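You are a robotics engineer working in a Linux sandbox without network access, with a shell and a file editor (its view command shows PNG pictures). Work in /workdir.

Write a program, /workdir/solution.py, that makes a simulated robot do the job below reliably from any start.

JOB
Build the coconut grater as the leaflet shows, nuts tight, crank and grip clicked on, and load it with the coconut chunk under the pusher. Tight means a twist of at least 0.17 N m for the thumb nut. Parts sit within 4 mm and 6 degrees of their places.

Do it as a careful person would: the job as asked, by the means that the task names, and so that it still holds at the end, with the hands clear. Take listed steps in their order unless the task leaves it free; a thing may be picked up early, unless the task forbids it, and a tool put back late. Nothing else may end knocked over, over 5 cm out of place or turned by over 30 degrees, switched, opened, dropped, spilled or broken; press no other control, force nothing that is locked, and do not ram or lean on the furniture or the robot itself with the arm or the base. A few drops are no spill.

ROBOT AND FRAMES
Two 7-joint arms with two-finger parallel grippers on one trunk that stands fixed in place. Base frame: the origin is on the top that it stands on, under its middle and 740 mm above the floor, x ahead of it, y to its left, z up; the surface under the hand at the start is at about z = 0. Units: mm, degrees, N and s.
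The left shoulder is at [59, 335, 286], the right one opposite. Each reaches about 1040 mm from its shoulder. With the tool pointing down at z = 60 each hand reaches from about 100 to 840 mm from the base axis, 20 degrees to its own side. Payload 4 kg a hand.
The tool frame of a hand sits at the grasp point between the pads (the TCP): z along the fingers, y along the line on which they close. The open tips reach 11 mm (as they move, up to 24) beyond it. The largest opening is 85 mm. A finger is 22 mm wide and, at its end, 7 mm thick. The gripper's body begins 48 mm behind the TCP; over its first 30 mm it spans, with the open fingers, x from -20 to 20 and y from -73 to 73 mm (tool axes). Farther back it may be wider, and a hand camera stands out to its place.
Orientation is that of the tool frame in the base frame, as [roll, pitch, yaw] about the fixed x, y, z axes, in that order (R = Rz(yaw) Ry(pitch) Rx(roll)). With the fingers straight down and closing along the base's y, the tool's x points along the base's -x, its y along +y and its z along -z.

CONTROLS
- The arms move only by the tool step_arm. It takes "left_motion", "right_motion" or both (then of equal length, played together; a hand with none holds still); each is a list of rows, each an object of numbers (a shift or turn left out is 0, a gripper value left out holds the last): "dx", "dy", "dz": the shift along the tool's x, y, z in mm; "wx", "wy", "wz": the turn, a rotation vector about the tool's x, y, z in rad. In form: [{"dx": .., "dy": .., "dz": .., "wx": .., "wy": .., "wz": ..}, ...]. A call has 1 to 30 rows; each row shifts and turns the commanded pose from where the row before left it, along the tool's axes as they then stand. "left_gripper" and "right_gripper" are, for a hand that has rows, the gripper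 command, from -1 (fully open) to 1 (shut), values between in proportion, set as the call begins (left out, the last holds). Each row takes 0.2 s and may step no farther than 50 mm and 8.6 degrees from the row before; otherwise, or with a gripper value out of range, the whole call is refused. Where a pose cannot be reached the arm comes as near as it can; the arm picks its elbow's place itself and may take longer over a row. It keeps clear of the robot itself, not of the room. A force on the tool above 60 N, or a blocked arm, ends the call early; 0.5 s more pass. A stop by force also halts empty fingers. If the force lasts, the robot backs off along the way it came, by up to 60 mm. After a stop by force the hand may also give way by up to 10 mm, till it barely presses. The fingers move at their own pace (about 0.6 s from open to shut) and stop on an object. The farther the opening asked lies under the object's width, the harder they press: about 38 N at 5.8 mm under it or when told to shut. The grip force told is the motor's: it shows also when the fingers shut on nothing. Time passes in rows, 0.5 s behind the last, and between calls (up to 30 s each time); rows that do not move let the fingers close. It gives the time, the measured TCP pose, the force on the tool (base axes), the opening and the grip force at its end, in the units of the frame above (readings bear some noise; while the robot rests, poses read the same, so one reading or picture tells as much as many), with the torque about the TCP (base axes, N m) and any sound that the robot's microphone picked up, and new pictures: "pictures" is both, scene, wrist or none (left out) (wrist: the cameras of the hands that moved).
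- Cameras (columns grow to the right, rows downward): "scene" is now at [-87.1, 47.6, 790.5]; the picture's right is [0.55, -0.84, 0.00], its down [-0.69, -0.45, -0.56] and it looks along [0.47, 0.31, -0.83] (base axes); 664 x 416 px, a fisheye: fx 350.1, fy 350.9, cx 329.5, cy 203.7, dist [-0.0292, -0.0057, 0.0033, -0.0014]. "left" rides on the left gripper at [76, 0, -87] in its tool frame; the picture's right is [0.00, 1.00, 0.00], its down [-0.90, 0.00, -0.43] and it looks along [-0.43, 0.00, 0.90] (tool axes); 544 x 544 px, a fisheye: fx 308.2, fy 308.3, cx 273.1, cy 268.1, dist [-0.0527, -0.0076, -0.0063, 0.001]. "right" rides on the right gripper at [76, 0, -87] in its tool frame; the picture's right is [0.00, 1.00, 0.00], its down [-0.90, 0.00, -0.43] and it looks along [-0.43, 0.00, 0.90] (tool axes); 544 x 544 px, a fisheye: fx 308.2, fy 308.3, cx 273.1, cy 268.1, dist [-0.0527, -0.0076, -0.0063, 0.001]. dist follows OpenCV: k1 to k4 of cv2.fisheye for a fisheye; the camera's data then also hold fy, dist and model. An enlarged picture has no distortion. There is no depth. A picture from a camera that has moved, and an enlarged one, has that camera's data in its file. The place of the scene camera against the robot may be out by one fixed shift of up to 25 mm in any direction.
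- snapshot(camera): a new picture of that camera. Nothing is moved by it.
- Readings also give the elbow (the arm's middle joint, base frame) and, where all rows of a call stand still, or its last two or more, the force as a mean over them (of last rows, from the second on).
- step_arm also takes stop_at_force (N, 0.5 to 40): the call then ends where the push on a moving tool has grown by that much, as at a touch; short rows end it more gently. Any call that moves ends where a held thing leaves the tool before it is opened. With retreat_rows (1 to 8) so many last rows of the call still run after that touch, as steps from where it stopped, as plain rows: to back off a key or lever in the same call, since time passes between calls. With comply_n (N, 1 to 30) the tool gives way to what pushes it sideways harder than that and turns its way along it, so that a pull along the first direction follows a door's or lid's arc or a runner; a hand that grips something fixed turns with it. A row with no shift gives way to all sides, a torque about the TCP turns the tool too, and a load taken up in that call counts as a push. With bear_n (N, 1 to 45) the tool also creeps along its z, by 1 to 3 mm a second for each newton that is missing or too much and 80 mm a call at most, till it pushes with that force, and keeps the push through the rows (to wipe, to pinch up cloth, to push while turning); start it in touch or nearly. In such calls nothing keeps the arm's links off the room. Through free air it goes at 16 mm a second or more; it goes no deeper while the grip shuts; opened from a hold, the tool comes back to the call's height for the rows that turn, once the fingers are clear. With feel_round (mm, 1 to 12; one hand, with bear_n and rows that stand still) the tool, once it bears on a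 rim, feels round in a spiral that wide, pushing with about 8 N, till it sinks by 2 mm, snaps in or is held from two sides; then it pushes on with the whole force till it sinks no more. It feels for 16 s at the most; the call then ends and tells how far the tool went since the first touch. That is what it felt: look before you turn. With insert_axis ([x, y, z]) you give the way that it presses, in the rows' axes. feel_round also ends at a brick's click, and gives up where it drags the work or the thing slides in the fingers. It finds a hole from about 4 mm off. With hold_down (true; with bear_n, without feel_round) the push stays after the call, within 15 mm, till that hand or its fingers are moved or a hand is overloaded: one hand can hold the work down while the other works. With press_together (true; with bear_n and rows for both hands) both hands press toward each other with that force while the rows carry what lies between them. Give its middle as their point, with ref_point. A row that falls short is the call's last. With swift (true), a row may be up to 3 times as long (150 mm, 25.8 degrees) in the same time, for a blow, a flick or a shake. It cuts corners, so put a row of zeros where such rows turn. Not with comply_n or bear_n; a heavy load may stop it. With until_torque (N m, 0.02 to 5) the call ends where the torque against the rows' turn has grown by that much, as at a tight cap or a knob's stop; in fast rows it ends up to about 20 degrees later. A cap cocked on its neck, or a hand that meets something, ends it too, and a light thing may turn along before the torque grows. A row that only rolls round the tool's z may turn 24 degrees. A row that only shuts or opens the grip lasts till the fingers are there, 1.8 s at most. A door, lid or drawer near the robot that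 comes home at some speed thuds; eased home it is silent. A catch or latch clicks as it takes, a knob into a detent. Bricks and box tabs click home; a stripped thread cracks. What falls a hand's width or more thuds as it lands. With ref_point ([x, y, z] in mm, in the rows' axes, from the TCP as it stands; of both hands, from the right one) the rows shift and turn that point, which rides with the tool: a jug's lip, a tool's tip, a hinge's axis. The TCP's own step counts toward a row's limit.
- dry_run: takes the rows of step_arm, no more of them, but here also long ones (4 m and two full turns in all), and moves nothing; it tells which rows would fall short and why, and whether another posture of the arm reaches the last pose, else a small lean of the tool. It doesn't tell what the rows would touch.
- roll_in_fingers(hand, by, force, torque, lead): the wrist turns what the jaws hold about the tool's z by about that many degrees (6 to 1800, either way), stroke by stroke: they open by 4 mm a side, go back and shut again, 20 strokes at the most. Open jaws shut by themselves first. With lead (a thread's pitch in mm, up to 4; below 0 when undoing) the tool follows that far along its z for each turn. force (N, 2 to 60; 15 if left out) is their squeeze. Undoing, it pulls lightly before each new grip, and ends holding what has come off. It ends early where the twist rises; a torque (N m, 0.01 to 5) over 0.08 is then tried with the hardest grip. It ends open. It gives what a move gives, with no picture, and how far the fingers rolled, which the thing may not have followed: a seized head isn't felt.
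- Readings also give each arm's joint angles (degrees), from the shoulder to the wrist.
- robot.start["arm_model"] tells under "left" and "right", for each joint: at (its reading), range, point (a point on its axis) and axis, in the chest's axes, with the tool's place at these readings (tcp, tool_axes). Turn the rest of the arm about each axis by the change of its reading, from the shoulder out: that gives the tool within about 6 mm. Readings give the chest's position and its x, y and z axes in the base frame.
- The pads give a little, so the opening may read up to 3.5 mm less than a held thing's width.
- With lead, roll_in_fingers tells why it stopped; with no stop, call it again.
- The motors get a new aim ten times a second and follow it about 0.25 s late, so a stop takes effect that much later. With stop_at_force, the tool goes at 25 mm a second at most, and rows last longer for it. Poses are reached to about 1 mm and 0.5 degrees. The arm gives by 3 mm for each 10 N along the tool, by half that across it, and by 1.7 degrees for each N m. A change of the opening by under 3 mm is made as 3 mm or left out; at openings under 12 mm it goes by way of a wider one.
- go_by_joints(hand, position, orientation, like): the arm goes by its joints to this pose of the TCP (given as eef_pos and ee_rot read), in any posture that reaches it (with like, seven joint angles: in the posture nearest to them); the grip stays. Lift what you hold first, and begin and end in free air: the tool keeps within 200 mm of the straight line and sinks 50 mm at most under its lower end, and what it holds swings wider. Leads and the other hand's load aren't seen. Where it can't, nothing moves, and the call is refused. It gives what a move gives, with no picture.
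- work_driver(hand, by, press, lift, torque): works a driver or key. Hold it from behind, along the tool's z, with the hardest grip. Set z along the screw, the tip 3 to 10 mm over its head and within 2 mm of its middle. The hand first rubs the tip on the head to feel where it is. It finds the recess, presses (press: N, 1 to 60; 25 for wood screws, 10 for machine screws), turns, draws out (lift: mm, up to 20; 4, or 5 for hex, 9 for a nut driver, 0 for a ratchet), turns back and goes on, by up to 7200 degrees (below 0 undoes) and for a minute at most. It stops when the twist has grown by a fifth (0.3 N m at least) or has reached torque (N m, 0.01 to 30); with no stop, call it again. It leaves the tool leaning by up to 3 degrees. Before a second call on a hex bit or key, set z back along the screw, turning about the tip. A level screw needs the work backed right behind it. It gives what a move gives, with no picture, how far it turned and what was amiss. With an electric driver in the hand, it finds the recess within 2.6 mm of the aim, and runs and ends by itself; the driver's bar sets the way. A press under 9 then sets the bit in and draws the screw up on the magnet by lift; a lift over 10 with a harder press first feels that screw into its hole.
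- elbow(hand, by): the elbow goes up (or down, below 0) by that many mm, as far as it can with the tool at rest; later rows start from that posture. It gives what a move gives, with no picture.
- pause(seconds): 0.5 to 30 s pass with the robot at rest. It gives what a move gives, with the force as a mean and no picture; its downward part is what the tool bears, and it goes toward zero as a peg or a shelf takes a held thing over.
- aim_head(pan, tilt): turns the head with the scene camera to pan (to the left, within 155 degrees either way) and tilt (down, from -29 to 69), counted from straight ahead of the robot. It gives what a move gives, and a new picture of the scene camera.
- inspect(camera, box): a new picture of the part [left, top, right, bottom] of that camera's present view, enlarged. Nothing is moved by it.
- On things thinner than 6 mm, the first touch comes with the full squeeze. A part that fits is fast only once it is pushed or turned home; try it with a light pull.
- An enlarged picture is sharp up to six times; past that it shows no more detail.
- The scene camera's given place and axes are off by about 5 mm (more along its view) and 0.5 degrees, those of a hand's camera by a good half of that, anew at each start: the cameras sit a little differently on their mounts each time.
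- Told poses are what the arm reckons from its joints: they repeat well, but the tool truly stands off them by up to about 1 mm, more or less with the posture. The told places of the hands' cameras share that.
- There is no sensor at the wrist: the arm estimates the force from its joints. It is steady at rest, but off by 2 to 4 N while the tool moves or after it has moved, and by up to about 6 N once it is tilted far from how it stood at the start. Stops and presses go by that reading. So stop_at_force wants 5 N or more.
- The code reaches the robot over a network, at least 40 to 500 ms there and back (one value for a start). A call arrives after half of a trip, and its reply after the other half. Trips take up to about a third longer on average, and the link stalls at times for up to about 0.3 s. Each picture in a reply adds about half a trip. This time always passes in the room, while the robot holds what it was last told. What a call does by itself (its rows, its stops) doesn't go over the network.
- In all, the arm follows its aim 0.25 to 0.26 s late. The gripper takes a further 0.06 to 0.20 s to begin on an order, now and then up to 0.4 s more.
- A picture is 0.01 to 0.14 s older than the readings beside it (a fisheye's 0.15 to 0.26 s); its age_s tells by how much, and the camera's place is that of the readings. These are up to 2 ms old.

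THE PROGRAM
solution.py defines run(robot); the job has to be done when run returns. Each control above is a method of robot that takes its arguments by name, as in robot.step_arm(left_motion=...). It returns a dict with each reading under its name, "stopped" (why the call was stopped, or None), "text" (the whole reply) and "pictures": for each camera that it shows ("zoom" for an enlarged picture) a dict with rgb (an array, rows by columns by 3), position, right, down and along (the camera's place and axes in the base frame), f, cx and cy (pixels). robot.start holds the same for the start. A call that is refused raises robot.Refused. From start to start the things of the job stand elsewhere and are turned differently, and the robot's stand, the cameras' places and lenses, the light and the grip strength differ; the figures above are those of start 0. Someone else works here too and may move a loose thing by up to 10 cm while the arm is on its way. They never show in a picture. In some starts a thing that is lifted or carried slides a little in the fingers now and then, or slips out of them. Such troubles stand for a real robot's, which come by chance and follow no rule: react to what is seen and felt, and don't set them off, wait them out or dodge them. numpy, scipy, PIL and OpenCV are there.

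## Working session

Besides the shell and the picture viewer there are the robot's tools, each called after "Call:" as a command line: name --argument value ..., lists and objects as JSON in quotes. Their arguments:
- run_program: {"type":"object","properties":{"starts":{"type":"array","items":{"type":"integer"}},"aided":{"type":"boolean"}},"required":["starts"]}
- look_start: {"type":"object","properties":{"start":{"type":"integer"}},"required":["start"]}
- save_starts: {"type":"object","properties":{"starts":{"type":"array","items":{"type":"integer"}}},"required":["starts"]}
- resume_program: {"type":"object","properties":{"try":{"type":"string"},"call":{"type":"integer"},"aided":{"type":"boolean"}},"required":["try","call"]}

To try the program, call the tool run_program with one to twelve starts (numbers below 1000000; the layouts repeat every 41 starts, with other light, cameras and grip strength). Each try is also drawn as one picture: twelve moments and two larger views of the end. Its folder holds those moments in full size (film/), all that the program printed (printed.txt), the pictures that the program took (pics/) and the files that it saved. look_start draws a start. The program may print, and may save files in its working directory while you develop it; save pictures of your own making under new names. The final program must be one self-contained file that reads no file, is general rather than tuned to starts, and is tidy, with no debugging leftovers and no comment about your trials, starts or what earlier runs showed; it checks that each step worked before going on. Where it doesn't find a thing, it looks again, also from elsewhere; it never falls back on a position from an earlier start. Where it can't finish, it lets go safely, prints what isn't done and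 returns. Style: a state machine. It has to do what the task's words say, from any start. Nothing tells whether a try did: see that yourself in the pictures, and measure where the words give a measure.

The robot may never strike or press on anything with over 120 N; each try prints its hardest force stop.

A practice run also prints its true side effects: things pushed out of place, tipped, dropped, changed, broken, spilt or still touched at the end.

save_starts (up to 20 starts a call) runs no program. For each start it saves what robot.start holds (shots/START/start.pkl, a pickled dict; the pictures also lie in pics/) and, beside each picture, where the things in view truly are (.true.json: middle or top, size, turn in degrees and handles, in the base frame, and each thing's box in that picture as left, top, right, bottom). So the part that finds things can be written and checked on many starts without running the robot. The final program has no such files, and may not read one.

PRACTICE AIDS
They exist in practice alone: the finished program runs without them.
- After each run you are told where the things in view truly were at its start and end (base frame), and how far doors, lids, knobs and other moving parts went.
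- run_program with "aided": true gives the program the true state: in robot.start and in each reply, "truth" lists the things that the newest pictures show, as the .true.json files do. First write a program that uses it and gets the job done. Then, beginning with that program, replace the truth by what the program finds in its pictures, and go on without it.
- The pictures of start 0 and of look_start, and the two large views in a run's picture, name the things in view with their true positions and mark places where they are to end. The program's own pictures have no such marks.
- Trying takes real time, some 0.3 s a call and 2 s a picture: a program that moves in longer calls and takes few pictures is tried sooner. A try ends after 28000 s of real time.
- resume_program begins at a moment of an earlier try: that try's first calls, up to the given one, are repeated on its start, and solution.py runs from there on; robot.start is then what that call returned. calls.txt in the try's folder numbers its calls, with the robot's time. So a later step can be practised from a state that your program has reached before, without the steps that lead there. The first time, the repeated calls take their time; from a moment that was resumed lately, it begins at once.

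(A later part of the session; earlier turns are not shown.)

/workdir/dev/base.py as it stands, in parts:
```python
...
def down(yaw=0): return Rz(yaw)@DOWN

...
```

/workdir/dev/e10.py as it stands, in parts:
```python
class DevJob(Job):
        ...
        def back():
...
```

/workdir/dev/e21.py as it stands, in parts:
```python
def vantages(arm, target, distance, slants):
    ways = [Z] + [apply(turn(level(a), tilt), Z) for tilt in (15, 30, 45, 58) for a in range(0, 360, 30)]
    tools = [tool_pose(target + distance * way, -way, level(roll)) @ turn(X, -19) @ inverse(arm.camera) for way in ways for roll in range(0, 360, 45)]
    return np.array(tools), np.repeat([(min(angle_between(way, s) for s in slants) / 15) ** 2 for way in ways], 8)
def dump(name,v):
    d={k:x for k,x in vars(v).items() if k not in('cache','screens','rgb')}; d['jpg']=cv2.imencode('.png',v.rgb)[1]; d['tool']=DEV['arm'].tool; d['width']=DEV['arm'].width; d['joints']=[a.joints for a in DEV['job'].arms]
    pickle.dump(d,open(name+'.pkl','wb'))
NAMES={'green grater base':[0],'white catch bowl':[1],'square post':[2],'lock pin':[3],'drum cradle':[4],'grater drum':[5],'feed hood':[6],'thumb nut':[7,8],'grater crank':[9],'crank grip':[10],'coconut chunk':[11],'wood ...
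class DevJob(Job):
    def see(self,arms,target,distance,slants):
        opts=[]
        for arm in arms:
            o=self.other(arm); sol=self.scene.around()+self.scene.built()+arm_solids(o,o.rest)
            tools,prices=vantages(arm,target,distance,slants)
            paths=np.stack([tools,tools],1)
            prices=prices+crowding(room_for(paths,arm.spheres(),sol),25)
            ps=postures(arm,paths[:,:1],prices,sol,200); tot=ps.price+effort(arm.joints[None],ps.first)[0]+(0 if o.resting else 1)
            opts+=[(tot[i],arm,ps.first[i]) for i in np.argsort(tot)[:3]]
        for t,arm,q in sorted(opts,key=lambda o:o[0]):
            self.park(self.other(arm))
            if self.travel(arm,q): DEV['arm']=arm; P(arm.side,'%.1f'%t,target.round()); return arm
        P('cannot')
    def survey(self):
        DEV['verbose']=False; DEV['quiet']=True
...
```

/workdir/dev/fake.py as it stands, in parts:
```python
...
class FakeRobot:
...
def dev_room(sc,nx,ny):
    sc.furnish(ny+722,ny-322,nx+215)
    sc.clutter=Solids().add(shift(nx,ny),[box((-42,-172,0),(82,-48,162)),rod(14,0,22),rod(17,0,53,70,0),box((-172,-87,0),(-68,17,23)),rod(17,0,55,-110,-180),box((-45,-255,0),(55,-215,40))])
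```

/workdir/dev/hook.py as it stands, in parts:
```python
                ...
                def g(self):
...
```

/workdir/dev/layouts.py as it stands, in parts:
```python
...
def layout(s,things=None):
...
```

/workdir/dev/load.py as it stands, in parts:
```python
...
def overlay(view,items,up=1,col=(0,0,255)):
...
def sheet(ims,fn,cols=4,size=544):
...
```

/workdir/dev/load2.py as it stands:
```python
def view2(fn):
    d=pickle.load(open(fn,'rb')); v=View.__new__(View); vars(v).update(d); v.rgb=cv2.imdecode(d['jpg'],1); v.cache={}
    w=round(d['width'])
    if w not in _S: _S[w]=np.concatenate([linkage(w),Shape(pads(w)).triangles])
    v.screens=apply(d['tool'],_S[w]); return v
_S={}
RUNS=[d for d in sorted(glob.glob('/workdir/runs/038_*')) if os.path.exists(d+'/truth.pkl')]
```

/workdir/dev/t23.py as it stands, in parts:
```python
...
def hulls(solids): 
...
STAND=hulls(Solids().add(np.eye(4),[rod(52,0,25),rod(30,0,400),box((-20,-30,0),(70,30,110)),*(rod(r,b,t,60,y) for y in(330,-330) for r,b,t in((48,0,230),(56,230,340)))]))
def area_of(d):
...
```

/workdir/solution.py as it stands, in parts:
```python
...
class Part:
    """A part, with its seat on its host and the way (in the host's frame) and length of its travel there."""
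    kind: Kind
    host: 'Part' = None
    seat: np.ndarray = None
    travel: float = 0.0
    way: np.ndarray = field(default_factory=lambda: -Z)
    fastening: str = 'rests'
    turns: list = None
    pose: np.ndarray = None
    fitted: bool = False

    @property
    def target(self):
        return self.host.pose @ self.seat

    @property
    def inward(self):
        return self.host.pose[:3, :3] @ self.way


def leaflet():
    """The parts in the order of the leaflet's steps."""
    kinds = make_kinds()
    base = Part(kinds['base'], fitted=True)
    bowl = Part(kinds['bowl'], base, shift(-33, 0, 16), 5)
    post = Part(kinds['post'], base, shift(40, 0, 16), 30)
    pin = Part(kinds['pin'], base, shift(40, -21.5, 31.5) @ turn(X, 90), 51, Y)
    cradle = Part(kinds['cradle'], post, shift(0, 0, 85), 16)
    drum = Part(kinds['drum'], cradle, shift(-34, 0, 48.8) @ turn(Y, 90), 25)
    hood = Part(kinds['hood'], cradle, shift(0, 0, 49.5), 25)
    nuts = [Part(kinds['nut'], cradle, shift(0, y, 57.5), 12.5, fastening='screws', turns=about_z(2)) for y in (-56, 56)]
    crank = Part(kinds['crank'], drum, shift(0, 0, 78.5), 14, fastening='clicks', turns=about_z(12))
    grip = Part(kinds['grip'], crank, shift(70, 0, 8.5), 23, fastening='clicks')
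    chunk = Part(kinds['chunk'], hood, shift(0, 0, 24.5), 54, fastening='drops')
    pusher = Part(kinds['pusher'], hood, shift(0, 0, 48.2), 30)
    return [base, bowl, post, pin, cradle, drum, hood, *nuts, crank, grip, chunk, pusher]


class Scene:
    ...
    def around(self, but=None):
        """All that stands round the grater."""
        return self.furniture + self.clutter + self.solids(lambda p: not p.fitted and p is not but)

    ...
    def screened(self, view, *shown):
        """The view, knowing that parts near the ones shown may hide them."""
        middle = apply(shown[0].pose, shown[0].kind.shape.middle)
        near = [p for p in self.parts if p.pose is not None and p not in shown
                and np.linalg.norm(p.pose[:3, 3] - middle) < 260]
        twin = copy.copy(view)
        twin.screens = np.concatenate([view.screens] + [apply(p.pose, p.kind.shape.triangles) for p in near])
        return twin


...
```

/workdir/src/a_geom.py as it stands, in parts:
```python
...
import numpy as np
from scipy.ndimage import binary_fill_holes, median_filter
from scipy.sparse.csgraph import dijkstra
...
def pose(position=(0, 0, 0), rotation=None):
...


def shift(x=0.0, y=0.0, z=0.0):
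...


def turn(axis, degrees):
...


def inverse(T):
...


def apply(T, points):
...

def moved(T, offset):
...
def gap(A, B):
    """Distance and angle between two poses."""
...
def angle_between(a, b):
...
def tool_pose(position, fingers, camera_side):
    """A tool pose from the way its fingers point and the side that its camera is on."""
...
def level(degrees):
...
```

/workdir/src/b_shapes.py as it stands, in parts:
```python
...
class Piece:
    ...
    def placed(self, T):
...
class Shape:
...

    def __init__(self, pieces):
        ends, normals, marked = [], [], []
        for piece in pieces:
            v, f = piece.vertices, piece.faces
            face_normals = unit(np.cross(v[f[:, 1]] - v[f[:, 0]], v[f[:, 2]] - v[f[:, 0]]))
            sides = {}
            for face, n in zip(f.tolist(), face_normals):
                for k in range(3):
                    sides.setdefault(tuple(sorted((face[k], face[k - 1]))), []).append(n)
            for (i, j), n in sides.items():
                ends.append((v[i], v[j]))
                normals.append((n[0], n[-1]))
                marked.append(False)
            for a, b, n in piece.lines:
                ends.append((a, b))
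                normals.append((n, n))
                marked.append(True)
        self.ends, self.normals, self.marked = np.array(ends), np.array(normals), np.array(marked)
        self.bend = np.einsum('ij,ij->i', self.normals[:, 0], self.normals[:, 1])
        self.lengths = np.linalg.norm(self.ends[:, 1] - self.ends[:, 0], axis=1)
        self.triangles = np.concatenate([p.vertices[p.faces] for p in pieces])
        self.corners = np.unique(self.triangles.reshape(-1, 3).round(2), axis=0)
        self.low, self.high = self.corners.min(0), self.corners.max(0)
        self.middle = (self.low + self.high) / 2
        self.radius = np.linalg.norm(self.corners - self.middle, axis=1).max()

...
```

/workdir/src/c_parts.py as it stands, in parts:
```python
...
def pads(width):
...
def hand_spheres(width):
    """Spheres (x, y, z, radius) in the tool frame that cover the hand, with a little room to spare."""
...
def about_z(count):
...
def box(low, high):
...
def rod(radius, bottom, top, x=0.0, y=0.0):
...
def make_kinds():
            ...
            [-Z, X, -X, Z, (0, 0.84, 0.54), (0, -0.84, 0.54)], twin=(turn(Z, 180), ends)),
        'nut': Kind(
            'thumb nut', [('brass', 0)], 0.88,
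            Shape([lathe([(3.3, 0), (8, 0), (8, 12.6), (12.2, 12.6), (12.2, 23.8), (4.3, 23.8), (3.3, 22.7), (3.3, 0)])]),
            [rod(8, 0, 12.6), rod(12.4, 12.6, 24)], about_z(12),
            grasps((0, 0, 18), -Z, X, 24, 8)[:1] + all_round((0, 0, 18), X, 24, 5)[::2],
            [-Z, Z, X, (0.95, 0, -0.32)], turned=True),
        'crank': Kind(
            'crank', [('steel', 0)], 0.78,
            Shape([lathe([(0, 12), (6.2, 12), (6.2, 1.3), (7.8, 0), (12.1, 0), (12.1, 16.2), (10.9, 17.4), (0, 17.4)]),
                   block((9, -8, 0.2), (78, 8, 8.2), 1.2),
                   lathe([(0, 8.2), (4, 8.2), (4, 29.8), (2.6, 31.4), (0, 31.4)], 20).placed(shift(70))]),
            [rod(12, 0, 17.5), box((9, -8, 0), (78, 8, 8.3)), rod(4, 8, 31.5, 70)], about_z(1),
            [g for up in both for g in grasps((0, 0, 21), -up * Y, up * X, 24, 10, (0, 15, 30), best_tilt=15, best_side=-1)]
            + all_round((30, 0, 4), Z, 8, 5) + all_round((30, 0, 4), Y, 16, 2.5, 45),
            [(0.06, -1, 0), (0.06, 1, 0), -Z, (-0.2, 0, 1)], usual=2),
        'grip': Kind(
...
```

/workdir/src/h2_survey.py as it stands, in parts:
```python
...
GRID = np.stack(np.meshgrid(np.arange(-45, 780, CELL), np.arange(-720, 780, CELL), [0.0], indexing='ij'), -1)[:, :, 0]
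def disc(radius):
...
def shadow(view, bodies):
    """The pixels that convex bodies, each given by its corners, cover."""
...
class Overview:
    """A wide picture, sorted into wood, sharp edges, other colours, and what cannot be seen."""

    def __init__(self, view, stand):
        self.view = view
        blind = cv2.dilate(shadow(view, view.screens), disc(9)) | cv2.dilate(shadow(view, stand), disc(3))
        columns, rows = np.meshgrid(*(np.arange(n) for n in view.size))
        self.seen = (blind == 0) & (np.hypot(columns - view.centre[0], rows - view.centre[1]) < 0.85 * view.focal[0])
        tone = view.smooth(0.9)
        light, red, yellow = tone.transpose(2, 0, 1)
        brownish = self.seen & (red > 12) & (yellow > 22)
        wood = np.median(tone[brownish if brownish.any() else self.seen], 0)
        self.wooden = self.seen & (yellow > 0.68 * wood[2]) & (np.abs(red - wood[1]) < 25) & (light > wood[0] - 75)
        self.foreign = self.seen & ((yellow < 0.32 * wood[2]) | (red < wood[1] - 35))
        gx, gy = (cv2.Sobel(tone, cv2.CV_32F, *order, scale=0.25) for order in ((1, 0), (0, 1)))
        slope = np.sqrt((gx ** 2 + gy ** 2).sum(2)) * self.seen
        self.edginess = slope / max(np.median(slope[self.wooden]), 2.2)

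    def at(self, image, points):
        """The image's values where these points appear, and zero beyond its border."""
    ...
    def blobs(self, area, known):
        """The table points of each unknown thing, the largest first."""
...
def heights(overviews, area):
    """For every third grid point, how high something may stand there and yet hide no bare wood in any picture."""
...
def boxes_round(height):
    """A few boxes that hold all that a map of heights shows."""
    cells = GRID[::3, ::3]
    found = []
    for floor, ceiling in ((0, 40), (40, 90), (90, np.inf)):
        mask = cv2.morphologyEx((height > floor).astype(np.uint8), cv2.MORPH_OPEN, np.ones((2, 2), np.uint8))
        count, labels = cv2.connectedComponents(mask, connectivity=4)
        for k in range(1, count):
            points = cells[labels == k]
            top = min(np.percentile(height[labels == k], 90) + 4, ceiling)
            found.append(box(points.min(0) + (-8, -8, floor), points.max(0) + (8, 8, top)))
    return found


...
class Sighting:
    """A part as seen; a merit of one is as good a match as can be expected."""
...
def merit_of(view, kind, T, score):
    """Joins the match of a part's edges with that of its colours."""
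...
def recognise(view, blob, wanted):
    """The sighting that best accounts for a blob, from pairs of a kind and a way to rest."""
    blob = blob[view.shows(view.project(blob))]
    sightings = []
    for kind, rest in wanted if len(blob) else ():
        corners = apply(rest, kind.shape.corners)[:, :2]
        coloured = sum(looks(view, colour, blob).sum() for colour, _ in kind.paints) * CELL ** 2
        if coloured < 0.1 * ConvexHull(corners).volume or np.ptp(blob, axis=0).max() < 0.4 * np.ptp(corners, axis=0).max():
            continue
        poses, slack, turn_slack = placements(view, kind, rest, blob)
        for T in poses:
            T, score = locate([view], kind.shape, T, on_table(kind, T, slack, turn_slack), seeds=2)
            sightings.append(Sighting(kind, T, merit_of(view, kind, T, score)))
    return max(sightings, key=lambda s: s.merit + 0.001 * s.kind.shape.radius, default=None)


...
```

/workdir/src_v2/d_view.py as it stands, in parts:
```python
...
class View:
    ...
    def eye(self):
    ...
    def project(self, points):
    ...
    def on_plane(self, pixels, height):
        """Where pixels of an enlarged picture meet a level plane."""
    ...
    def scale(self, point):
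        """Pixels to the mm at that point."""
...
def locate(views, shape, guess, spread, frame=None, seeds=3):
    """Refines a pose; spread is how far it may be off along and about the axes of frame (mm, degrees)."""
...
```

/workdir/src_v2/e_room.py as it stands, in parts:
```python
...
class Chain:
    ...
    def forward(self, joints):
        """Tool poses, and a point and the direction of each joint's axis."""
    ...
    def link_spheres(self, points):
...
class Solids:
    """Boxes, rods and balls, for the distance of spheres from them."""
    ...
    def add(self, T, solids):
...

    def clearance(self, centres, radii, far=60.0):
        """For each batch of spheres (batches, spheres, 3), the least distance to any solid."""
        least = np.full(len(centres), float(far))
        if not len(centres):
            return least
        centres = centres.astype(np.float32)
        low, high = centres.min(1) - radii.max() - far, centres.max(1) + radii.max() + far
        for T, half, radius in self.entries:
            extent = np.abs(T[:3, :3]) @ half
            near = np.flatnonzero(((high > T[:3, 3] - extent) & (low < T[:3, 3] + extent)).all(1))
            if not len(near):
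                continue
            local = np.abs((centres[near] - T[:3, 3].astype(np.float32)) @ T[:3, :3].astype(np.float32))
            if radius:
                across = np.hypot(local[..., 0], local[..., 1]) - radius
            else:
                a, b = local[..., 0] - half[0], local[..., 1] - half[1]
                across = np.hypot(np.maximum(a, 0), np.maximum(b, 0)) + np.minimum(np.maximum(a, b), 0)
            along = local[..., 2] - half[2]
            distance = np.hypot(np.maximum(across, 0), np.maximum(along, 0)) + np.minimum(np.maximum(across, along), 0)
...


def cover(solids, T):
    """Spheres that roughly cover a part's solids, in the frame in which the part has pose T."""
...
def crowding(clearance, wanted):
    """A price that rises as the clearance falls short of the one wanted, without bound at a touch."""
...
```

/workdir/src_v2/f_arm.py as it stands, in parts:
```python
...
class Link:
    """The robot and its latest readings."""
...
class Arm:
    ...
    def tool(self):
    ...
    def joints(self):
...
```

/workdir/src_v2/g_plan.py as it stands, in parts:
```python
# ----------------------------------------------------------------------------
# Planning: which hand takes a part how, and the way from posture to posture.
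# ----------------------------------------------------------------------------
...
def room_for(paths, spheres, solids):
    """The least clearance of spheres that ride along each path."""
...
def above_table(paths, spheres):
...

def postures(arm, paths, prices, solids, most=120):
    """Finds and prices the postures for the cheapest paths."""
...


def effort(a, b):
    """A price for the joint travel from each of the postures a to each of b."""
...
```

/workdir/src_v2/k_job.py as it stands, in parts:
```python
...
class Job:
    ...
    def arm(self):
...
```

```bash
cd /workdir; cat > dev/t31.py <<'E'
exec(open('/workdir/dev/t23.py').read())
kinds=make_kinds(); ims=[]
for d in RUNS[:8]:
    truth=pickle.load(open(d+'/truth.pkl','rb')); area=area_of(d); W=[view2(f) for f in sorted(glob.glob(d+'/W?.pkl'))]
    for name,kn in(('grater crank','crank'),('mill','crank')):
      for f in sorted(glob.glob(d+'/Z*_%s.pkl'%name.split()[-1])):
        v=view2(f); c=v.on_plane(v.size/2,12); tt=min((t for t in truth if t['name'].endswith(name.split()[-1])),key=lambda t:np.linalg.norm(t['centre']-c))
        if not tt['name'].endswith(name): continue
        if name=='mill' and d not in(RUNS[0],RUNS[2],RUNS[3],RUNS[4]): break
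        k=int(np.argmin([np.linalg.norm(w.eye-v.eye) for w in W])); B=Overview(W[k],STAND).blobs(area,[])
        blob=min(B,key=lambda b:np.linalg.norm(b-c,axis=1).min()); K=kinds[kn]
        s=recognise(v,blob,[(K,r) for r in K.rests[:K.usual]])
        T,sc=locate([v],K.shape,s.pose,(1,1,.5,0,0,1)); print(d[-7:],name,'%.2f %.2f'%(s.merit,sc),tt.get('tilt'),tt['size'],s.pose[2,:3].round(2))
        ims.append(overlay(v,[(K.shape,s.pose)])); break
sheet(ims,'/workdir/pics/a.jpg',4,400)
E
OMP_NUM_THREADS=1 python3 dev/t31.py
```

```text
_start1 grater crank 0.96 0.75 88 [90.0, 24.0, 32.0] [-0.05  1.   -0.  ]
_start1 mill 0.80 0.63 0 [120.0, 120.0, 161.0] [-0.05 -1.    0.  ]
start12 grater crank 0.80 0.63 88 [90.0, 24.0, 32.0] [-0.05  1.   -0.  ]
start14 grater crank 0.73 0.61 88 [90.0, 24.0, 32.0] [-0.05  1.   -0.  ]
start14 mill 0.72 0.57 0 [120.0, 120.0, 161.0] [-0.05  1.   -0.  ]
start19 grater crank 0.68 0.52 88 [90.0, 24.0, 32.0] [-0.05  1.   -0.  ]
start19 mill 0.82 0.63 0 [120.0, 120.0, 161.0] [-0.05 -1.    0.  ]
start21 grater crank 0.68 0.56 88 [90.0, 24.0, 32.0] [-0.05  1.   -0.  ]
start21 mill 0.81 0.65 0 [120.0, 120.0, 161.0] [-0.05 -1.    0.  ]
start22 grater crank 0.88 0.70 88 [90.0, 24.0, 32.0] [-0.05  1.   -0.  ]
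start25 grater crank 0.77 0.63 88 [90.0, 24.0, 32.0] [-0.05  1.   -0.  ]
start26 grater crank 0.94 0.69 88 [90.0, 24.0, 32.0] [-0.05  1.   -0.  ]
```

View /workdir/pics/a.jpg

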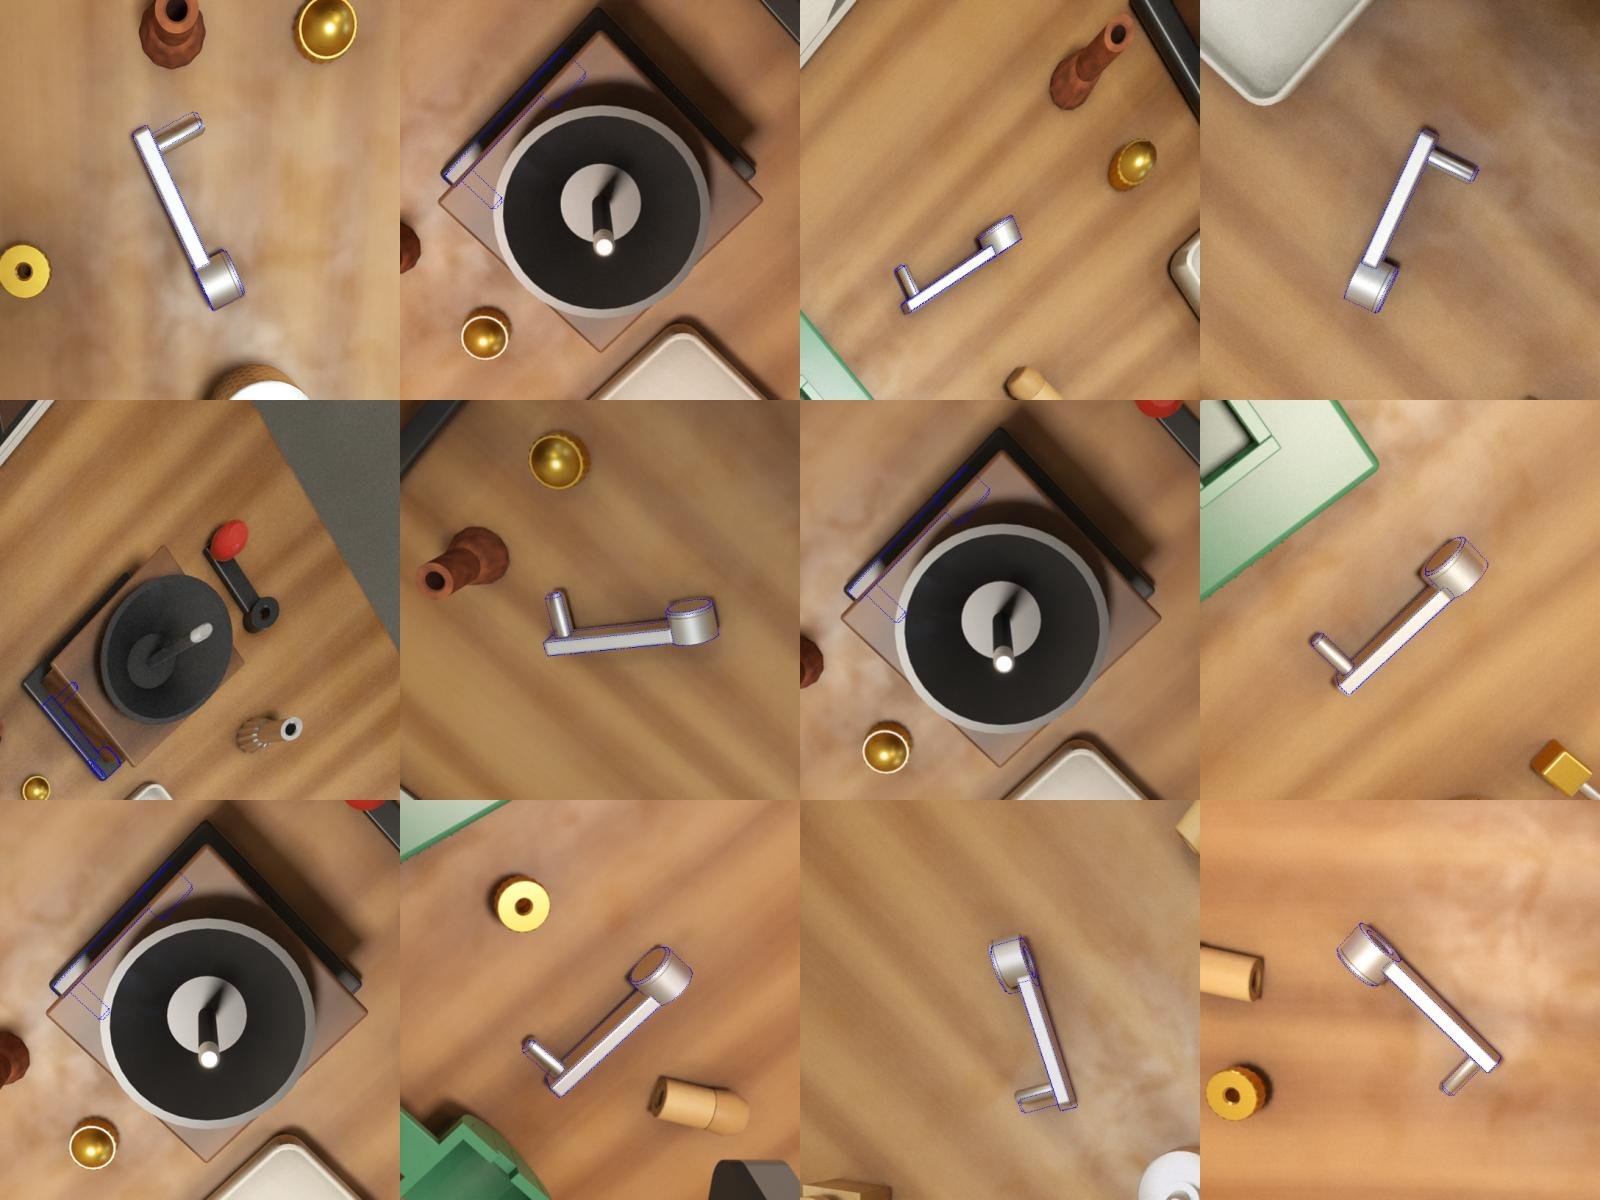

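```bash
cd /workdir; cp -r src src_v3; python3 - <<'E'
import re
def sub(fn,a,b,c=1):
    s=open(fn).read(); assert a in s,(fn,a); open(fn,'w').write(s.replace(a,b,c))
sub('src/b_shapes.py',"""    def __init__(self, pieces):
        ends, normals, marked = [], [], []
""","""    def __init__(self, pieces):
        self.pieces = pieces
        ends, normals, marked = [], [], []
""")
sub('src/c_parts.py',"'crank', [('steel', 0)], 0.78","'crank', [('steel', 0)], 0.68")
sub('src/e_room.py',"""    def clearance(self, centres""","""    def hulls(self):
        \"\"\"The corners of a convex body round each solid.\"\"\"
        signs = np.array([(a, b, c) for a in (-1, 1) for b in (-1, 1) for c in (-1, 1)])
        prism = np.array([level(angle) + c * Z for angle in range(0, 360, 30) for c in (-1, 1)])
        return [apply(T, half * (prism if radius else signs)) for T, half, radius in self.entries] \\
            + [ball[:3] + ball[3] * prism for ball in self.balls]

    def clearance(self, centres""")
sub('src/g_plan.py',"""def postures(arm, paths, prices, solids, most=120):""","""def postures(arm, paths, prices, solids, most):""")
sub('src/g_plan.py',"""# Planning: which hand takes a part how, and the way from posture to posture.""","""# Postures for a path of the tool, and the way from posture to posture.""")
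s=open('src/g_plan.py').read()
s=s.rstrip('\n')+'''


def vantages(arm, target, distance, slants):
    """Tool poses from which the camera sees a point clear of the fingers, priced by how far off the slants they are."""
    ways = [Z] + [apply(turn(level(a), tilt), Z) for tilt in (15, 30, 45, 58) for a in range(0, 360, 30)]
    tools = [tool_pose(target + distance * way, -way, level(roll)) @ turn(X, -19) @ inverse(arm.camera)
             for way in ways for roll in range(0, 360, 45)]
    return np.array(tools), np.repeat([(min(angle_between(way, s) for s in slants) / 15) ** 2 for way in ways], 8)


def arm_solids(arm, *all_joints, margin=0.0):
    """The room that an arm takes up in these postures."""
    chain = arm.chain
    hand = np.array([(0, 0, -5, 36), (0, 34, -62, 40), (0, -34, -62, 40), (0, 0, -115, 52), (0, 0, -160, 52),
                     (85, 0, -104, 32), (64, 0, -158, 52)], float)
    tools, points, _ = chain.forward(np.array(all_joints))
    centres = np.concatenate([chain.link_spheres(points), placed(hand, tools)], 1)
    radii = np.concatenate([chain.radii, hand[:, 3]]) + margin
    return Solids(balls=[np.append(centre, radius) for posture in centres for centre, radius in zip(posture, radii)])


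'''
open('src/g_plan.py','w').write(s)

sub('src/h2_survey.py',"""    def __init__(self, view, stand):
        self.view = view
        blind = cv2.dilate(shadow(view, view.screens), disc(9)) | cv2.dilate(shadow(view, stand), disc(3))
""","""    def __init__(self, view, robot):
        self.view = view
        robot = [body for body in robot if ((body - view.eye) @ view.pose[:3, 2] > 20).all()]
        blind = cv2.dilate(shadow(view, view.screens), disc(9)) | cv2.dilate(shadow(view, robot), disc(3))
""")
sub('src/h2_survey.py',"""        mask = cv2.morphologyEx((height > floor).astype(np.uint8), cv2.MORPH_OPEN, np.ones((2, 2), np.uint8))
        count, labels = cv2.connectedComponents(mask, connectivity=4)
""","""        count, labels = cv2.connectedComponents(binary_opening(height > floor, np.ones((2, 2))).astype(np.uint8), connectivity=4)
""")
sub('src/a_geom.py',"binary_fill_holes, median_filter","binary_fill_holes, binary_opening, median_filter")
sub('src/h2_survey.py',"""            sightings.append(Sighting(kind, T, merit_of(view, kind, T, score)))
""","""            covered = cv2.dilate(shadow(view, [apply(T, kind.shape.corners)]), disc(6 * view.scale(T[:3, 3])))
            share = covered[tuple(view.project(blob).astype(int).T[::-1])].mean()
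            sightings.append(Sighting(kind, T, merit_of(view, kind, T, score) * min(0.6 + 1.3 * share, 1)))
""")
sub('src/h2_survey.py',"""    return max(sightings, key=lambda s: s.merit + 0.001 * s.kind.shape.radius, default=None)
""","""    return max(sightings, key=lambda s: s.merit + 0.001 * s.kind.shape.radius, default=None)
""")
s=open('src/h2_survey.py').read(); open('src/h2_survey.py','w').write(s.rstrip('\n')+'\n\n\n')
E
cat > src/h_scene.py <<'E'
# ----------------------------------------------------------------------------
# What is known about the table: the furniture, the parts and their places.
# ----------------------------------------------------------------------------

STAND = Solids().add(np.eye(4), [
    rod(52, 0, 25), rod(30, 0, 400), rod(30, 400, 800), box((-20, -30, 0), (70, 30, 110)),
    *(rod(r, bottom, top, 60, y) for y in (330, -330) for r, bottom, top in ((48, 0, 230), (56, 230, 340)))])


@dataclass(eq=False)
class Part:
    """A part, with its seat on its host and the way (in the host's frame) and length of its travel there.

    play: how far it may sit off its seat, along and about its own axes. turns: the turns
    about its seat in which it may be brought, if not just those in which it looks the same.
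    """
    kind: Kind
    host: 'Part' = None
    seat: np.ndarray = None
    travel: float = 0.0
    way: np.ndarray = field(default_factory=lambda: -Z)
    fastening: str = 'rests'
    turns: list = None
    play: tuple = (1.2, 1.2, 1.0, 1.2, 1.2, 2.0)

    pose: np.ndarray = None
    held: np.ndarray = None
    lost: bool = True
    doubtful: bool = False
    checked: bool = False
    fitted: bool = False
    moves: int = 0
    misses: int = 0
    failures: list = field(default_factory=list)

    @property
    def target(self):
        return self.host.pose @ self.seat

    @property
    def ideal(self):
        return self.pose if self.host is None else self.host.ideal @ self.seat

    @property
    def inward(self):
        return self.host.pose[:3, :3] @ self.way

    @property
    def lineage(self):
        """The parts that carry this one, from the base up, and itself."""
        return [self] if self.host is None else self.host.lineage + [self]

    @property
    def middle(self):
        return apply(self.pose, self.kind.shape.middle)

    def corners(self, T=None):
        return apply(self.pose if T is None else T, self.kind.shape.corners)


def leaflet():
    """The parts in the order of the leaflet's steps."""
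    kinds = make_kinds()
    base = Part(kinds['base'], fitted=True, play=(2, 2, 0.5, 0, 0, 1))
    bowl = Part(kinds['bowl'], base, shift(-33, 0, 16), 5)
    post = Part(kinds['post'], base, shift(40, 0, 16), 30, play=(0.6, 0.6, 0.4, 0.6, 0.6, 1.2))
    pin = Part(kinds['pin'], base, shift(40, -21.5, 31.5) @ turn(X, 90), 51, Y, play=(0.8, 0.8, 1.5, 1, 1, 6))
    cradle = Part(kinds['cradle'], post, shift(0, 0, 85), 16, play=(1.2, 1.2, 0.6, 1.5, 1.5, 3.5))
    drum = Part(kinds['drum'], cradle, shift(-34, 0, 48.8) @ turn(Y, 90), 25, play=(0.6, 0.6, 1.5, 0.8, 0.8, 0))
    hood = Part(kinds['hood'], cradle, shift(0, 0, 49.5), 25, play=(0.8, 0.8, 0.6, 0.7, 0.7, 1))
    nuts = [Part(kinds['nut'], cradle, shift(0, y, 57.5), 12.5, fastening='screws', turns=about_z(2)) for y in (-56, 56)]
    crank = Part(kinds['crank'], drum, shift(0, 0, 78.5), 14, fastening='clicks', turns=about_z(12),
                 play=(0.7, 0.7, 1, 1, 1, 6))
    grip = Part(kinds['grip'], crank, shift(70, 0, 8.5), 23, fastening='clicks')
    chunk = Part(kinds['chunk'], hood, shift(0, 0, 24.5), 54, fastening='drops', play=(2.5, 2.5, 1, 3, 3, 6))
    pusher = Part(kinds['pusher'], hood, shift(0, 0, 48.2), 30)
    return [base, bowl, post, pin, cradle, drum, hood, *nuts, crank, grip, chunk, pusher]


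class Scene:
    def __init__(self):
        self.parts = leaflet()
        self.furniture = Solids()
        self.clutter = Solids().add(np.eye(4), [box((0, -900, 0), (700, 900, 170))])
        self.area = self.heights = None
        self.lookouts, self.decoys = [], []

    @property
    def base(self):
        return self.parts[0]

    @property
    def hood(self):
        return self.parts[-1].host

    @property
    def due(self):
        return next((part for part in self.parts if not part.fitted), None)

    def furnish(self, ys, fronts):
        """Sets up the walls beside the table's edges, the leaflets that lean at its back, and the robot's stand."""
        left, right = ys[-1] + 8, ys[0] + 5
        self.furniture = Solids().add(np.eye(4), [
            box((-900, left, -100), (1100, left + 200, 1600)), box((-900, right - 200, -100), (1100, right, 1600)),
            box((fronts.max() + 190, -900, -100), (1200, 900, 1600))]) + STAND
        for span in np.array_split(np.arange(len(ys)), min(len(ys), 6)):
            self.furniture.add(shift(fronts[span].min() + 3) @ turn(Y, 26.6),
                               [box((0, ys[span[0]] - 15, -20), (120, ys[span[-1]] + 15, 300))])
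        x, y = GRID[..., 0], GRID[..., 1]
        self.area = (y > right + 20) & (y < left - 16) & (x < np.interp(y, ys, fronts) - 8) & (x > -20)
        depths = 30 + (np.median(fronts) - 30) * np.array([0.25, 0.75])
        self.lookouts = [np.array([x, y, 20]) for k, y in enumerate(np.linspace(left - 155, right + 150, 4))
                         for x in np.roll(depths, k)]

    def sort_clutter(self):
        """Takes the parts that have been found off the map of heights; the rest of it is clutter."""
        cells = GRID[::3, ::3].reshape(-1, 1, 3) + np.array([8, 30, 55])[:, None] * Z
        near = self.solids(lambda part: not part.lost).clearance(cells, np.zeros(3)) < 22
        self.heights[near.reshape(self.heights.shape)] = 0
        self.clutter = Solids().add(np.eye(4), boxes_round(self.heights))
        for decoy in self.decoys:
            self.clutter.add(decoy.pose, decoy.kind.solids)

    def solids(self, chosen):
        solids = Solids()
        for part in self.parts:
            if part.pose is not None and part.held is None and chosen(part):
                solids.add(part.pose, part.kind.solids)
        return solids

    def around(self, but=None):
        """All that stands round the grater."""
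        return self.furniture + self.clutter + self.solids(lambda p: not p.fitted and p is not but)

    def built(self, but=None):
        return self.solids(lambda p: p.fitted and p is not but)

    def workspace(self):
        """The room that the grater will take, with that for sliding in the pin, the crank and its grip."""
        return Solids().add(self.base.pose, [box((-95, -60, 0), (95, 60, 60)), box((-5, -150, 0), (85, 70, 280)),
                                             box((85, -45, 0), (230, 45, 280))])

    def group(self, part):
        """The part and all that is fitted on it."""
        return [p for p in self.parts if p is part or (p.fitted and part in p.lineage)]

    def move(self, part, T):
        if part.pose is not None:
            for p in self.group(part)[1:]:
                p.pose = T @ inverse(part.pose) @ p.pose
        part.pose = T

    def ahead(self, part):
        """A copy of the scene as it will be when that part is due."""
        scene = copy.copy(self)
        scene.parts = [copy.copy(p) for p in self.parts]
        for k, p in enumerate(scene.parts[1:], 1):
            p.host = scene.parts[self.parts.index(p.host)]
            if k < self.parts.index(part) and not p.fitted:
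                p.pose, p.fitted, p.held = p.target, True, None
        return scene

    def screened(self, view, *shown):
        """The view, knowing that parts near the ones shown may hide them."""
        near = [p for p in self.parts if not p.lost and p not in shown and np.linalg.norm(p.middle - shown[0].middle) < 260]
        twin = copy.copy(view)
        twin.screens = np.concatenate([view.screens] + [apply(p.pose, p.kind.shape.triangles) for p in near])
        return twin


E
cat > src/i_choice.py <<'E'
# ----------------------------------------------------------------------------
# Choosing which hand takes a part how, and whether it is set down on the way.
# ----------------------------------------------------------------------------

LOOK = shift(0, 0, -105)
HOVER = shift(-20, 0, -65)
LEAD_IN = 9.0
STROKE = 30.0
CHUTE_GRASPS = grasps((0, 0, 62), -Z, Y, 41.5, 14, (-30, -45, -15), spare=20, best_tilt=-30)

CRAMPED = 12.0
SET_DOWN_PRICE = 6.0
FAILURE_PRICE = 4.0


@dataclass
class Plan:
    """A hand, its grasp, which of the part's like sides it is used on, and the postures at the path's ends.

    spot: the pose in which the part is to be set down. helper: the plan for the other hand to steady the grater.
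    """
    arm: Arm
    grasp: Grasp
    turned: np.ndarray
    first: np.ndarray
    last: np.ndarray
    price: float
    spot: np.ndarray = None
    helper: 'Plan' = None


@dataclass
class Ways:
    """Paths of the tool, each for one place of the part, one of its like sides and one of the grasps."""
    grasps: list
    paths: np.ndarray
    place: np.ndarray
    turned: np.ndarray
    grasp: np.ndarray
    prices: np.ndarray = None

    def priced(self, part, carrying, around, built):
        """Prices the paths by the room that they leave the hand, and its load between the keys carrying."""
        self.prices = np.full(len(self.paths), np.inf)
        for k in np.unique(self.grasp):
            grasp, live = self.grasps[k], np.flatnonzero(self.grasp == k)
            hand, load = hand_spheres(grasp.opening), cover(part.kind.solids, inverse(grasp.tool))
            live = live[above_table(self.paths[live], np.concatenate([hand, hand_spheres(grasp.width)])) > 0.3]
            self.prices[live] = grasp.cost / 2
            for spheres, keys, solids, wanted in ((hand, slice(None), around, 20), (hand, slice(None), built, 5),
                                                  (load, carrying, around, 10)):
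                live = live[np.isfinite(self.prices[live])]
                if len(live):
                    self.prices[live] += 2 * crowding(room_for(self.paths[live, keys], spheres, solids), wanted)
        return self


class Options:
    """The postures in which an arm can follow ways."""

    def __init__(self, arm, ways, solids, helper=None):
        found = postures(arm, ways.paths, ways.prices, solids, 5000)
        self.arm, self.ways, self.helper = arm, ways, helper
        self.path, self.first, self.last, self.price = found.path, found.first, found.last, found.price
        self.place, self.grasp = ways.place[self.path], ways.grasp[self.path]

    def cheapest(self, places=1):
        """The least price for each place and grasp."""
        table = np.full((places, len(self.ways.grasps)), np.inf)
        np.minimum.at(table, (self.place, self.grasp), self.price)
        return table

    def plans(self, onward=0.0, spots=None):
        """The best few plans from where the arm is, at most two for a path."""
        totals = self.price + onward + effort(self.arm.joints[None], self.first)[0]
        chosen = []
        for k in np.argsort(totals)[:200]:
            if np.isfinite(totals[k]) and len(chosen) < 8 and (self.path[chosen] == self.path[k]).sum() < 2:
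                chosen.append(k)
        return [Plan(self.arm, self.ways.grasps[self.grasp[k]], self.ways.turned[self.path[k]], self.first[k], self.last[k],
                     totals[k], None if spots is None else spots[self.place[k]], self.helper) for k in chosen]


def lifted(tool):
    return moved(tool, max(70, 210 - tool[2, 3]) * Z)


def drawn_out(part, tool):
    """Where the tool goes once it has the part: up, or back out of the seat if the part is stuck on its way in."""
    off = part.pose[:3, 3] - part.target[:3, 3] if part.host is not None and part.host.fitted else 1000 * Z
    if np.linalg.norm(np.cross(off, part.way if part.host is None else part.inward)) < 6 and np.linalg.norm(off) < part.travel:
        return moved(tool, -part.inward * (part.travel + LEAD_IN))
    return lifted(tool)


def table_ways(scene, part, grasps, places=None):
    """Paths that take the part from where it lies, or from other places; backward, they put it there."""
    turns = np.array(part.kind.symmetries)
    tools = (part.pose[None] if places is None else places)[:, None, None] @ turns[:, None] @ np.array([g.tool for g in grasps])
    place, side, grasp = np.nonzero((tools[..., 2, 2] < -0.25) & (np.abs(tools[..., 2, 1]) < 0.45))
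    paths = [(T @ LOOK, T, drawn_out(part, T) if places is None else lifted(T)) for T in tools[place, side, grasp]]
    ways = Ways(grasps, np.reshape(paths, (-1, 3, 4, 4)), place, turns[side], grasp)
    return ways.priced(part, slice(1, 3), scene.around(part), scene.built(part))


def fit_path(part, home):
    """The tool's poses for a fitting: hovering, about to enter, letting go, drawn back."""
    before = moved(home, -part.inward * (part.travel + LEAD_IN))
    if part.fastening == 'drops':
        mouth = apply(part.host.pose, part.host.kind.shape.high * Z)[2]
        home = moved(home, (mouth + 3 - apply(home, Shape(pads(24)).corners)[:, 2].min()) * Z)
    return before @ HOVER, before, home, home @ LOOK


def fit_ways(scene, part, grasps, beside):
    turns = np.array(part.turns or part.kind.symmetries)
    homes = part.target @ turns[:, None] @ np.array([g.tool for g in grasps])
    side, grasp = np.nonzero((homes[..., 2, 2] < 0.1) & [g.fitting for g in grasps])
    paths = np.reshape([fit_path(part, home) for home in homes[side, grasp]], (-1, 4, 4, 4))
    ways = Ways(grasps, paths, np.zeros(len(paths), int), turns[side], grasp)
    ways.priced(part, slice(0, 3), scene.around(part) + beside, scene.built(part))
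    if part.fastening == 'screws':
        ways.paths = np.concatenate([paths, paths[:, 2:3] @ turn(Z, STROKE), paths[:, 2:3] @ turn(Z, -STROKE)], 1)
    return ways


def steady_plans(scene, part, arm):
    """Ways to hold the grater by its chute, leaning away from the crank."""
    hood = scene.hood
    paths = np.array([(hood.ideal @ g.tool @ LOOK, hood.ideal @ g.tool) for g in CHUTE_GRASPS])
    count = len(paths)
    ways = Ways(CHUTE_GRASPS, paths, np.zeros(count, int), np.tile(np.eye(4), (count, 1, 1)), np.arange(count))
    ways.priced(hood, slice(0, 2), scene.around(part), Solids())
    return Options(arm, ways, scene.around(part) + scene.built(part)).plans()


def free_places(scene, part):
    """Poses in which the part could lie on free patches of the table."""
    cells = GRID[::6, ::6][(scene.area & (GRID[..., 0] > 60))[::6, ::6]]
    solids = scene.around(part) + scene.workspace()
    room = solids.clearance(cells[:, None] + np.array([10, 60, 150])[:, None] * Z, np.zeros(3), 200) - part.kind.shape.radius
    merit = np.where(room > 10, np.minimum(room, 85) - 0.06 * np.linalg.norm(cells - (340, 0, 0), axis=1), -np.inf)
    places = []
    for _ in range(3):
        if np.isfinite(merit.max()):
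            cell = cells[merit.argmax()]
            merit[np.linalg.norm(cells - cell, axis=1) < 160] = -np.inf
            for rest in part.kind.rests:
                period = 360 / len(part.kind.symmetries) if abs(rest[2, 2]) > 0.99 else 360
                places += [pose(cell) @ turn(Z, yaw) @ rest for yaw in np.arange(0, period, 45)]
    return np.reshape(places, (-1, 4, 4))


class Planner:
    """Finds the ways to handle one part."""

    def __init__(self, scene, part, arms):
        self.scene, self.part, self.arms = scene, part, arms
        self.due = part is scene.due
        self.later = scene.ahead(part)

    def other(self, arm):
        return self.arms[arm is self.arms[0]]

    def options(self, arm, ways):
        other = self.other(arm)
        return Options(arm, ways, self.scene.around(self.part) + self.scene.built(self.part) + arm_solids(other, other.rest))

    def fittings(self, arm, grasps):
        """The options for fitting the part when it is due, the other hand steadying the grater for a click."""
        scene, other = self.later, self.other(arm)
        part = scene.parts[self.scene.parts.index(self.part)]
        helpers = steady_plans(scene, part, other)[::2] if part.fastening == 'clicks' else [None]
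        tried = []
        for helper in helpers or [None]:
            beside = arm_solids(other, other.rest, *((helper.first, helper.last) if helper else ()))
            ways = fit_ways(scene, part, grasps, beside)
            ways.prices += helper.price / 2 if helper else 0.0 if helpers else np.inf
            tried.append(Options(arm, ways, scene.around(part) + scene.built(part) + beside, helper))
            if tried[-1].cheapest().min() < CRAMPED / 2:
                break
        return min(tried, key=lambda options: options.cheapest().min())

    def penalties(self, arm):
        """For each grasp, a price for the times that it has failed with this arm."""
        return np.array([FAILURE_PRICE * sum(side == arm.side and g is grasp for side, g in self.part.failures)
                         for grasp in self.part.kind.grasps])

    def stops(self):
        """Poses to set the part down in, the price of going on from each, and the prices of each arm and grasp there."""
        grasps, places = self.part.kind.grasps, free_places(self.scene, self.part)
        ways = table_ways(self.scene, self.part, grasps, places)
        there = np.array([self.options(arm, ways).cheapest(len(places)) for arm in self.arms])
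        fitting = np.array([self.fittings(arm, grasps).cheapest() + self.penalties(arm) for arm in self.arms])
        fitting = fitting if self.due else np.minimum(fitting, 40)
        onward = SET_DOWN_PRICE + (there + fitting).min((0, 2))
        again = (there + onward[:, None]).min(1, keepdims=True, initial=np.inf)
        return places, SET_DOWN_PRICE + (there + np.minimum(fitting, again)).min((0, 2)), there

    def fetchings(self):
        ways = table_ways(self.scene, self.part, self.part.kind.grasps)
        return [self.options(arm, ways) for arm in self.arms]

    def fetch_price(self):
        return min(options.cheapest().min() for options in self.fetchings())

    def fetch_plans(self):
        """Ways to fetch the part from which the job can go on, the best first."""
        fetchings, plans = self.fetchings(), []
        for fetch in fetchings:
            fetch.price += self.penalties(fetch.arm)[fetch.grasp] + (0.0 if self.other(fetch.arm).resting else 0.7)
            if self.due and len(fetch.path):
                fitting, onward = self.fittings(fetch.arm, self.part.kind.grasps), np.full(len(fetch.path), np.inf)
                for k in np.intersect1d(fetch.grasp, fitting.grasp):
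                    a, b = fetch.grasp == k, fitting.grasp == k
                    onward[a] = (effort(fetch.last[a], fitting.first[b]) + fitting.price[b]).min(1)
                plans += fetch.plans(onward)
        if min((plan.price for plan in plans), default=np.inf) > CRAMPED and any(len(fetch.path) for fetch in fetchings):
            _, onward, there = self.stops()
            for fetch, prices in zip(fetchings, there):
                plans += fetch.plans((prices + onward[:, None]).min(0, initial=np.inf)[fetch.grasp])
        return sorted(plans, key=lambda plan: plan.price)

    def carry_plans(self, arm, grasp):
        """Ways to fit or set down the part that the arm holds, the best first."""
        plans = self.fittings(arm, [grasp]).plans() if self.due and grasp.fitting else []
        if not plans or plans[0].price > CRAMPED / 2 + SET_DOWN_PRICE:
            places, onward, _ = self.stops()
            ways = table_ways(self.scene, self.part, [grasp], places)
            ways.paths = ways.paths[:, ::-1]
            putting = self.options(arm, ways)
            plans += putting.plans(np.minimum(onward, 100)[putting.place], places)
        return sorted(plans, key=lambda plan: plan.price)


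def building_price(scene, arms, base):
    """The price of the hardest sideways fitting with the base at that pose, were no loose part in the way."""
    scene = scene.ahead(scene.base)
    scene.move(scene.base, base)
    for part in scene.parts[1:]:
        part.pose = None
    worst = 0.0
    for part in scene.parts[:0:-1]:
        if abs((part.host.ideal[:3, :3] @ part.way)[2]) < 0.5 and np.isfinite(worst):
            planner = Planner(scene, part, arms)
            worst = max(worst, min(planner.fittings(arm, part.kind.grasps).cheapest().min() for arm in arms))
    return worst


def better_base(scene, arms):
    """A pose close by for the base, if the grater can hardly be built where it stands."""
    base = scene.base
    best, least = None, building_price(scene, arms, base.pose) - SET_DOWN_PRICE
    if least < CRAMPED - SET_DOWN_PRICE:
        return None
    poses = np.array([moved(base.pose @ turn(Z, yaw), reach * level(way)) for yaw in (0, 12, -12, 24, -24)
                      for reach, way in [(0, 0)] + [(r, w) for r in (20, 40) for w in range(0, 360, 45)]])
    fixed = scene.furniture + scene.clutter
    sides = np.array([(40, -140, 40, 0), (200, 0, 80, 0), (230, 0, 200, 0)])
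    room = sum(fixed.clearance(placed(point[None], poses), np.zeros(1), 90) for point in sides)
    paths = np.stack([np.tile(base.pose, (len(poses), 1, 1)), poses], 1)
    plate = cover(base.kind.solids[:1], np.eye(4))
    room -= np.where(room_for(paths, plate, fixed) > 2, 0, np.inf) + 25 * (room_for(paths, plate, scene.around()) < 2)
    for T in poses[np.argsort(-room)[:8]]:
        price = building_price(scene, arms, T)
        if price < least:
            best, least = T, price
    return best


def cornered(scene, part, arms):
    """Tells whether the grater, as it grows, will shut in a part that is still easy to take."""
    later = scene.ahead(part)
    then = Planner(later, later.parts[scene.parts.index(part)], arms).fetch_price()
    part.checked = then < CRAMPED or part.moves >= 2
    return not part.checked and Planner(scene, part, arms).fetch_price() + SET_DOWN_PRICE < then


def blockers(scene, part, arms):
    """The loose parts that stand near a part or its seat: first those whose removal alone makes way."""
    def distance(other):
        return min(np.linalg.norm((other.middle - point)[:2]) for point in (part.middle, part.target[:3, 3] - 60 * part.inward))

    near = sorted((p for p in scene.parts if not p.fitted and p is not part and p.moves < 3 and distance(p) < 200), key=distance)
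    for other in near:
        trial = scene.ahead(part)
        trial.parts[scene.parts.index(other)].pose = None
        if Planner(trial, trial.due, arms).fetch_plans():
            yield other
    yield from near


E
cat > dev/t17.py <<'E'
exec(open('/workdir/dev/load.py').read()); exec(open('/workdir/dev/fake.py').read()); exec(open('/workdir/dev/layouts.py').read())
def nm(p): return p.kind.label.split()[-1]
for s in map(int,sys.argv[1:]):
    link=Link(FakeRobot(pickle.load(open(f'shots/{s}/start.pkl','rb')))); arms=[Arm(link,'left'),Arm(link,'right')]
    sc,_,_=layout(s)
    for p in sc.parts: p.lost=False
    for a in arms: link.readings[a.side+'_joint angles']=np.degrees(a.rest)
    out=[]; t=time.time()
    b=better_base(sc,arms)
    if b is not None:
        out.append('BASE(%.0f,%.0f:%.0f>%.0f%s)'%(*gap(sc.base.pose,b),building_price(sc,arms,sc.base.pose),building_price(sc,arms,b),' blocked'*int(room_for(np.array([[sc.base.pose,b]]),cover(sc.base.kind.solids[:1],np.eye(4)),sc.around())[0]<2))); sc.move(sc.base,b)
    def errands():
        due=sc.due
        for p in sc.parts:
            if not p.fitted and p is not due and not p.checked and cornered(sc,p,arms): yield p
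        yield due
        yield from blockers(sc,due,arms)
    for n in range(24):
        if sc.due is None: break
        for p in errands():
            pl=Planner(sc,p,arms); plans=pl.fetch_plans()
            if plans: break
        else:
            p=sc.due; out.append('!!%s(%.0f,%s)'%(nm(p),Planner(sc,p,arms).fetch_price(),[round(Planner(sc,p,arms).fittings(a,p.kind.grasps).cheapest().min(),1) for a in arms])); p.pose=p.target; p.fitted=True; continue
        f=plans[0]; p.held=inverse(f.grasp.tool); link.readings[f.arm.side+'_joint angles']=np.degrees(f.last)
        c=Planner(sc,p,arms).carry_plans(f.arm,f.grasp); p.held=None; link.readings[f.arm.side+'_joint angles']=np.degrees(f.arm.rest)
        if not c: out.append('??'+nm(p)); p.pose=p.target; p.fitted=True; continue
        if c[0].spot is None: out.append('%s%.0f'%(f.arm.side[0],f.price)); p.pose=p.target; p.fitted=True
        else: out.append('[%s%s %s%.0f]'%(nm(p),'' if p is sc.due else '*',f.arm.side[0],f.price)); p.pose=c[0].spot; p.moves+=1; p.checked=False
    print('%2d'%s,' '.join(out),'%.0fs'%(time.time()-t),flush=True)
E
sed -i 's/    sc.furnish(ny+722,ny-322,nx+215)/    ys=np.arange(ny-318,ny+712,3); sc.furnish(ys,np.full(len(ys),nx+207.))/' dev/fake.py
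mv src/k_job.py dev/k_job_old.txt; export OMP_NUM_THREADS=1; timeout 500 python3 dev/t17.py 0 4 9
```

```text
 0 l1 l1 r4 r2 r1 l3 l2 l1 r2 r8 l4 l1 8s
 4 l1 l1 r4 r2 r2 [hood r11] l2 r2 l2 r2 [grip l9] r2 l1 l2 28s
 9 BASE(40,24:inf>1) l1 r2 r4 r3 r2 l3 r1 l2 r3 r3 l2 l1 15s
```

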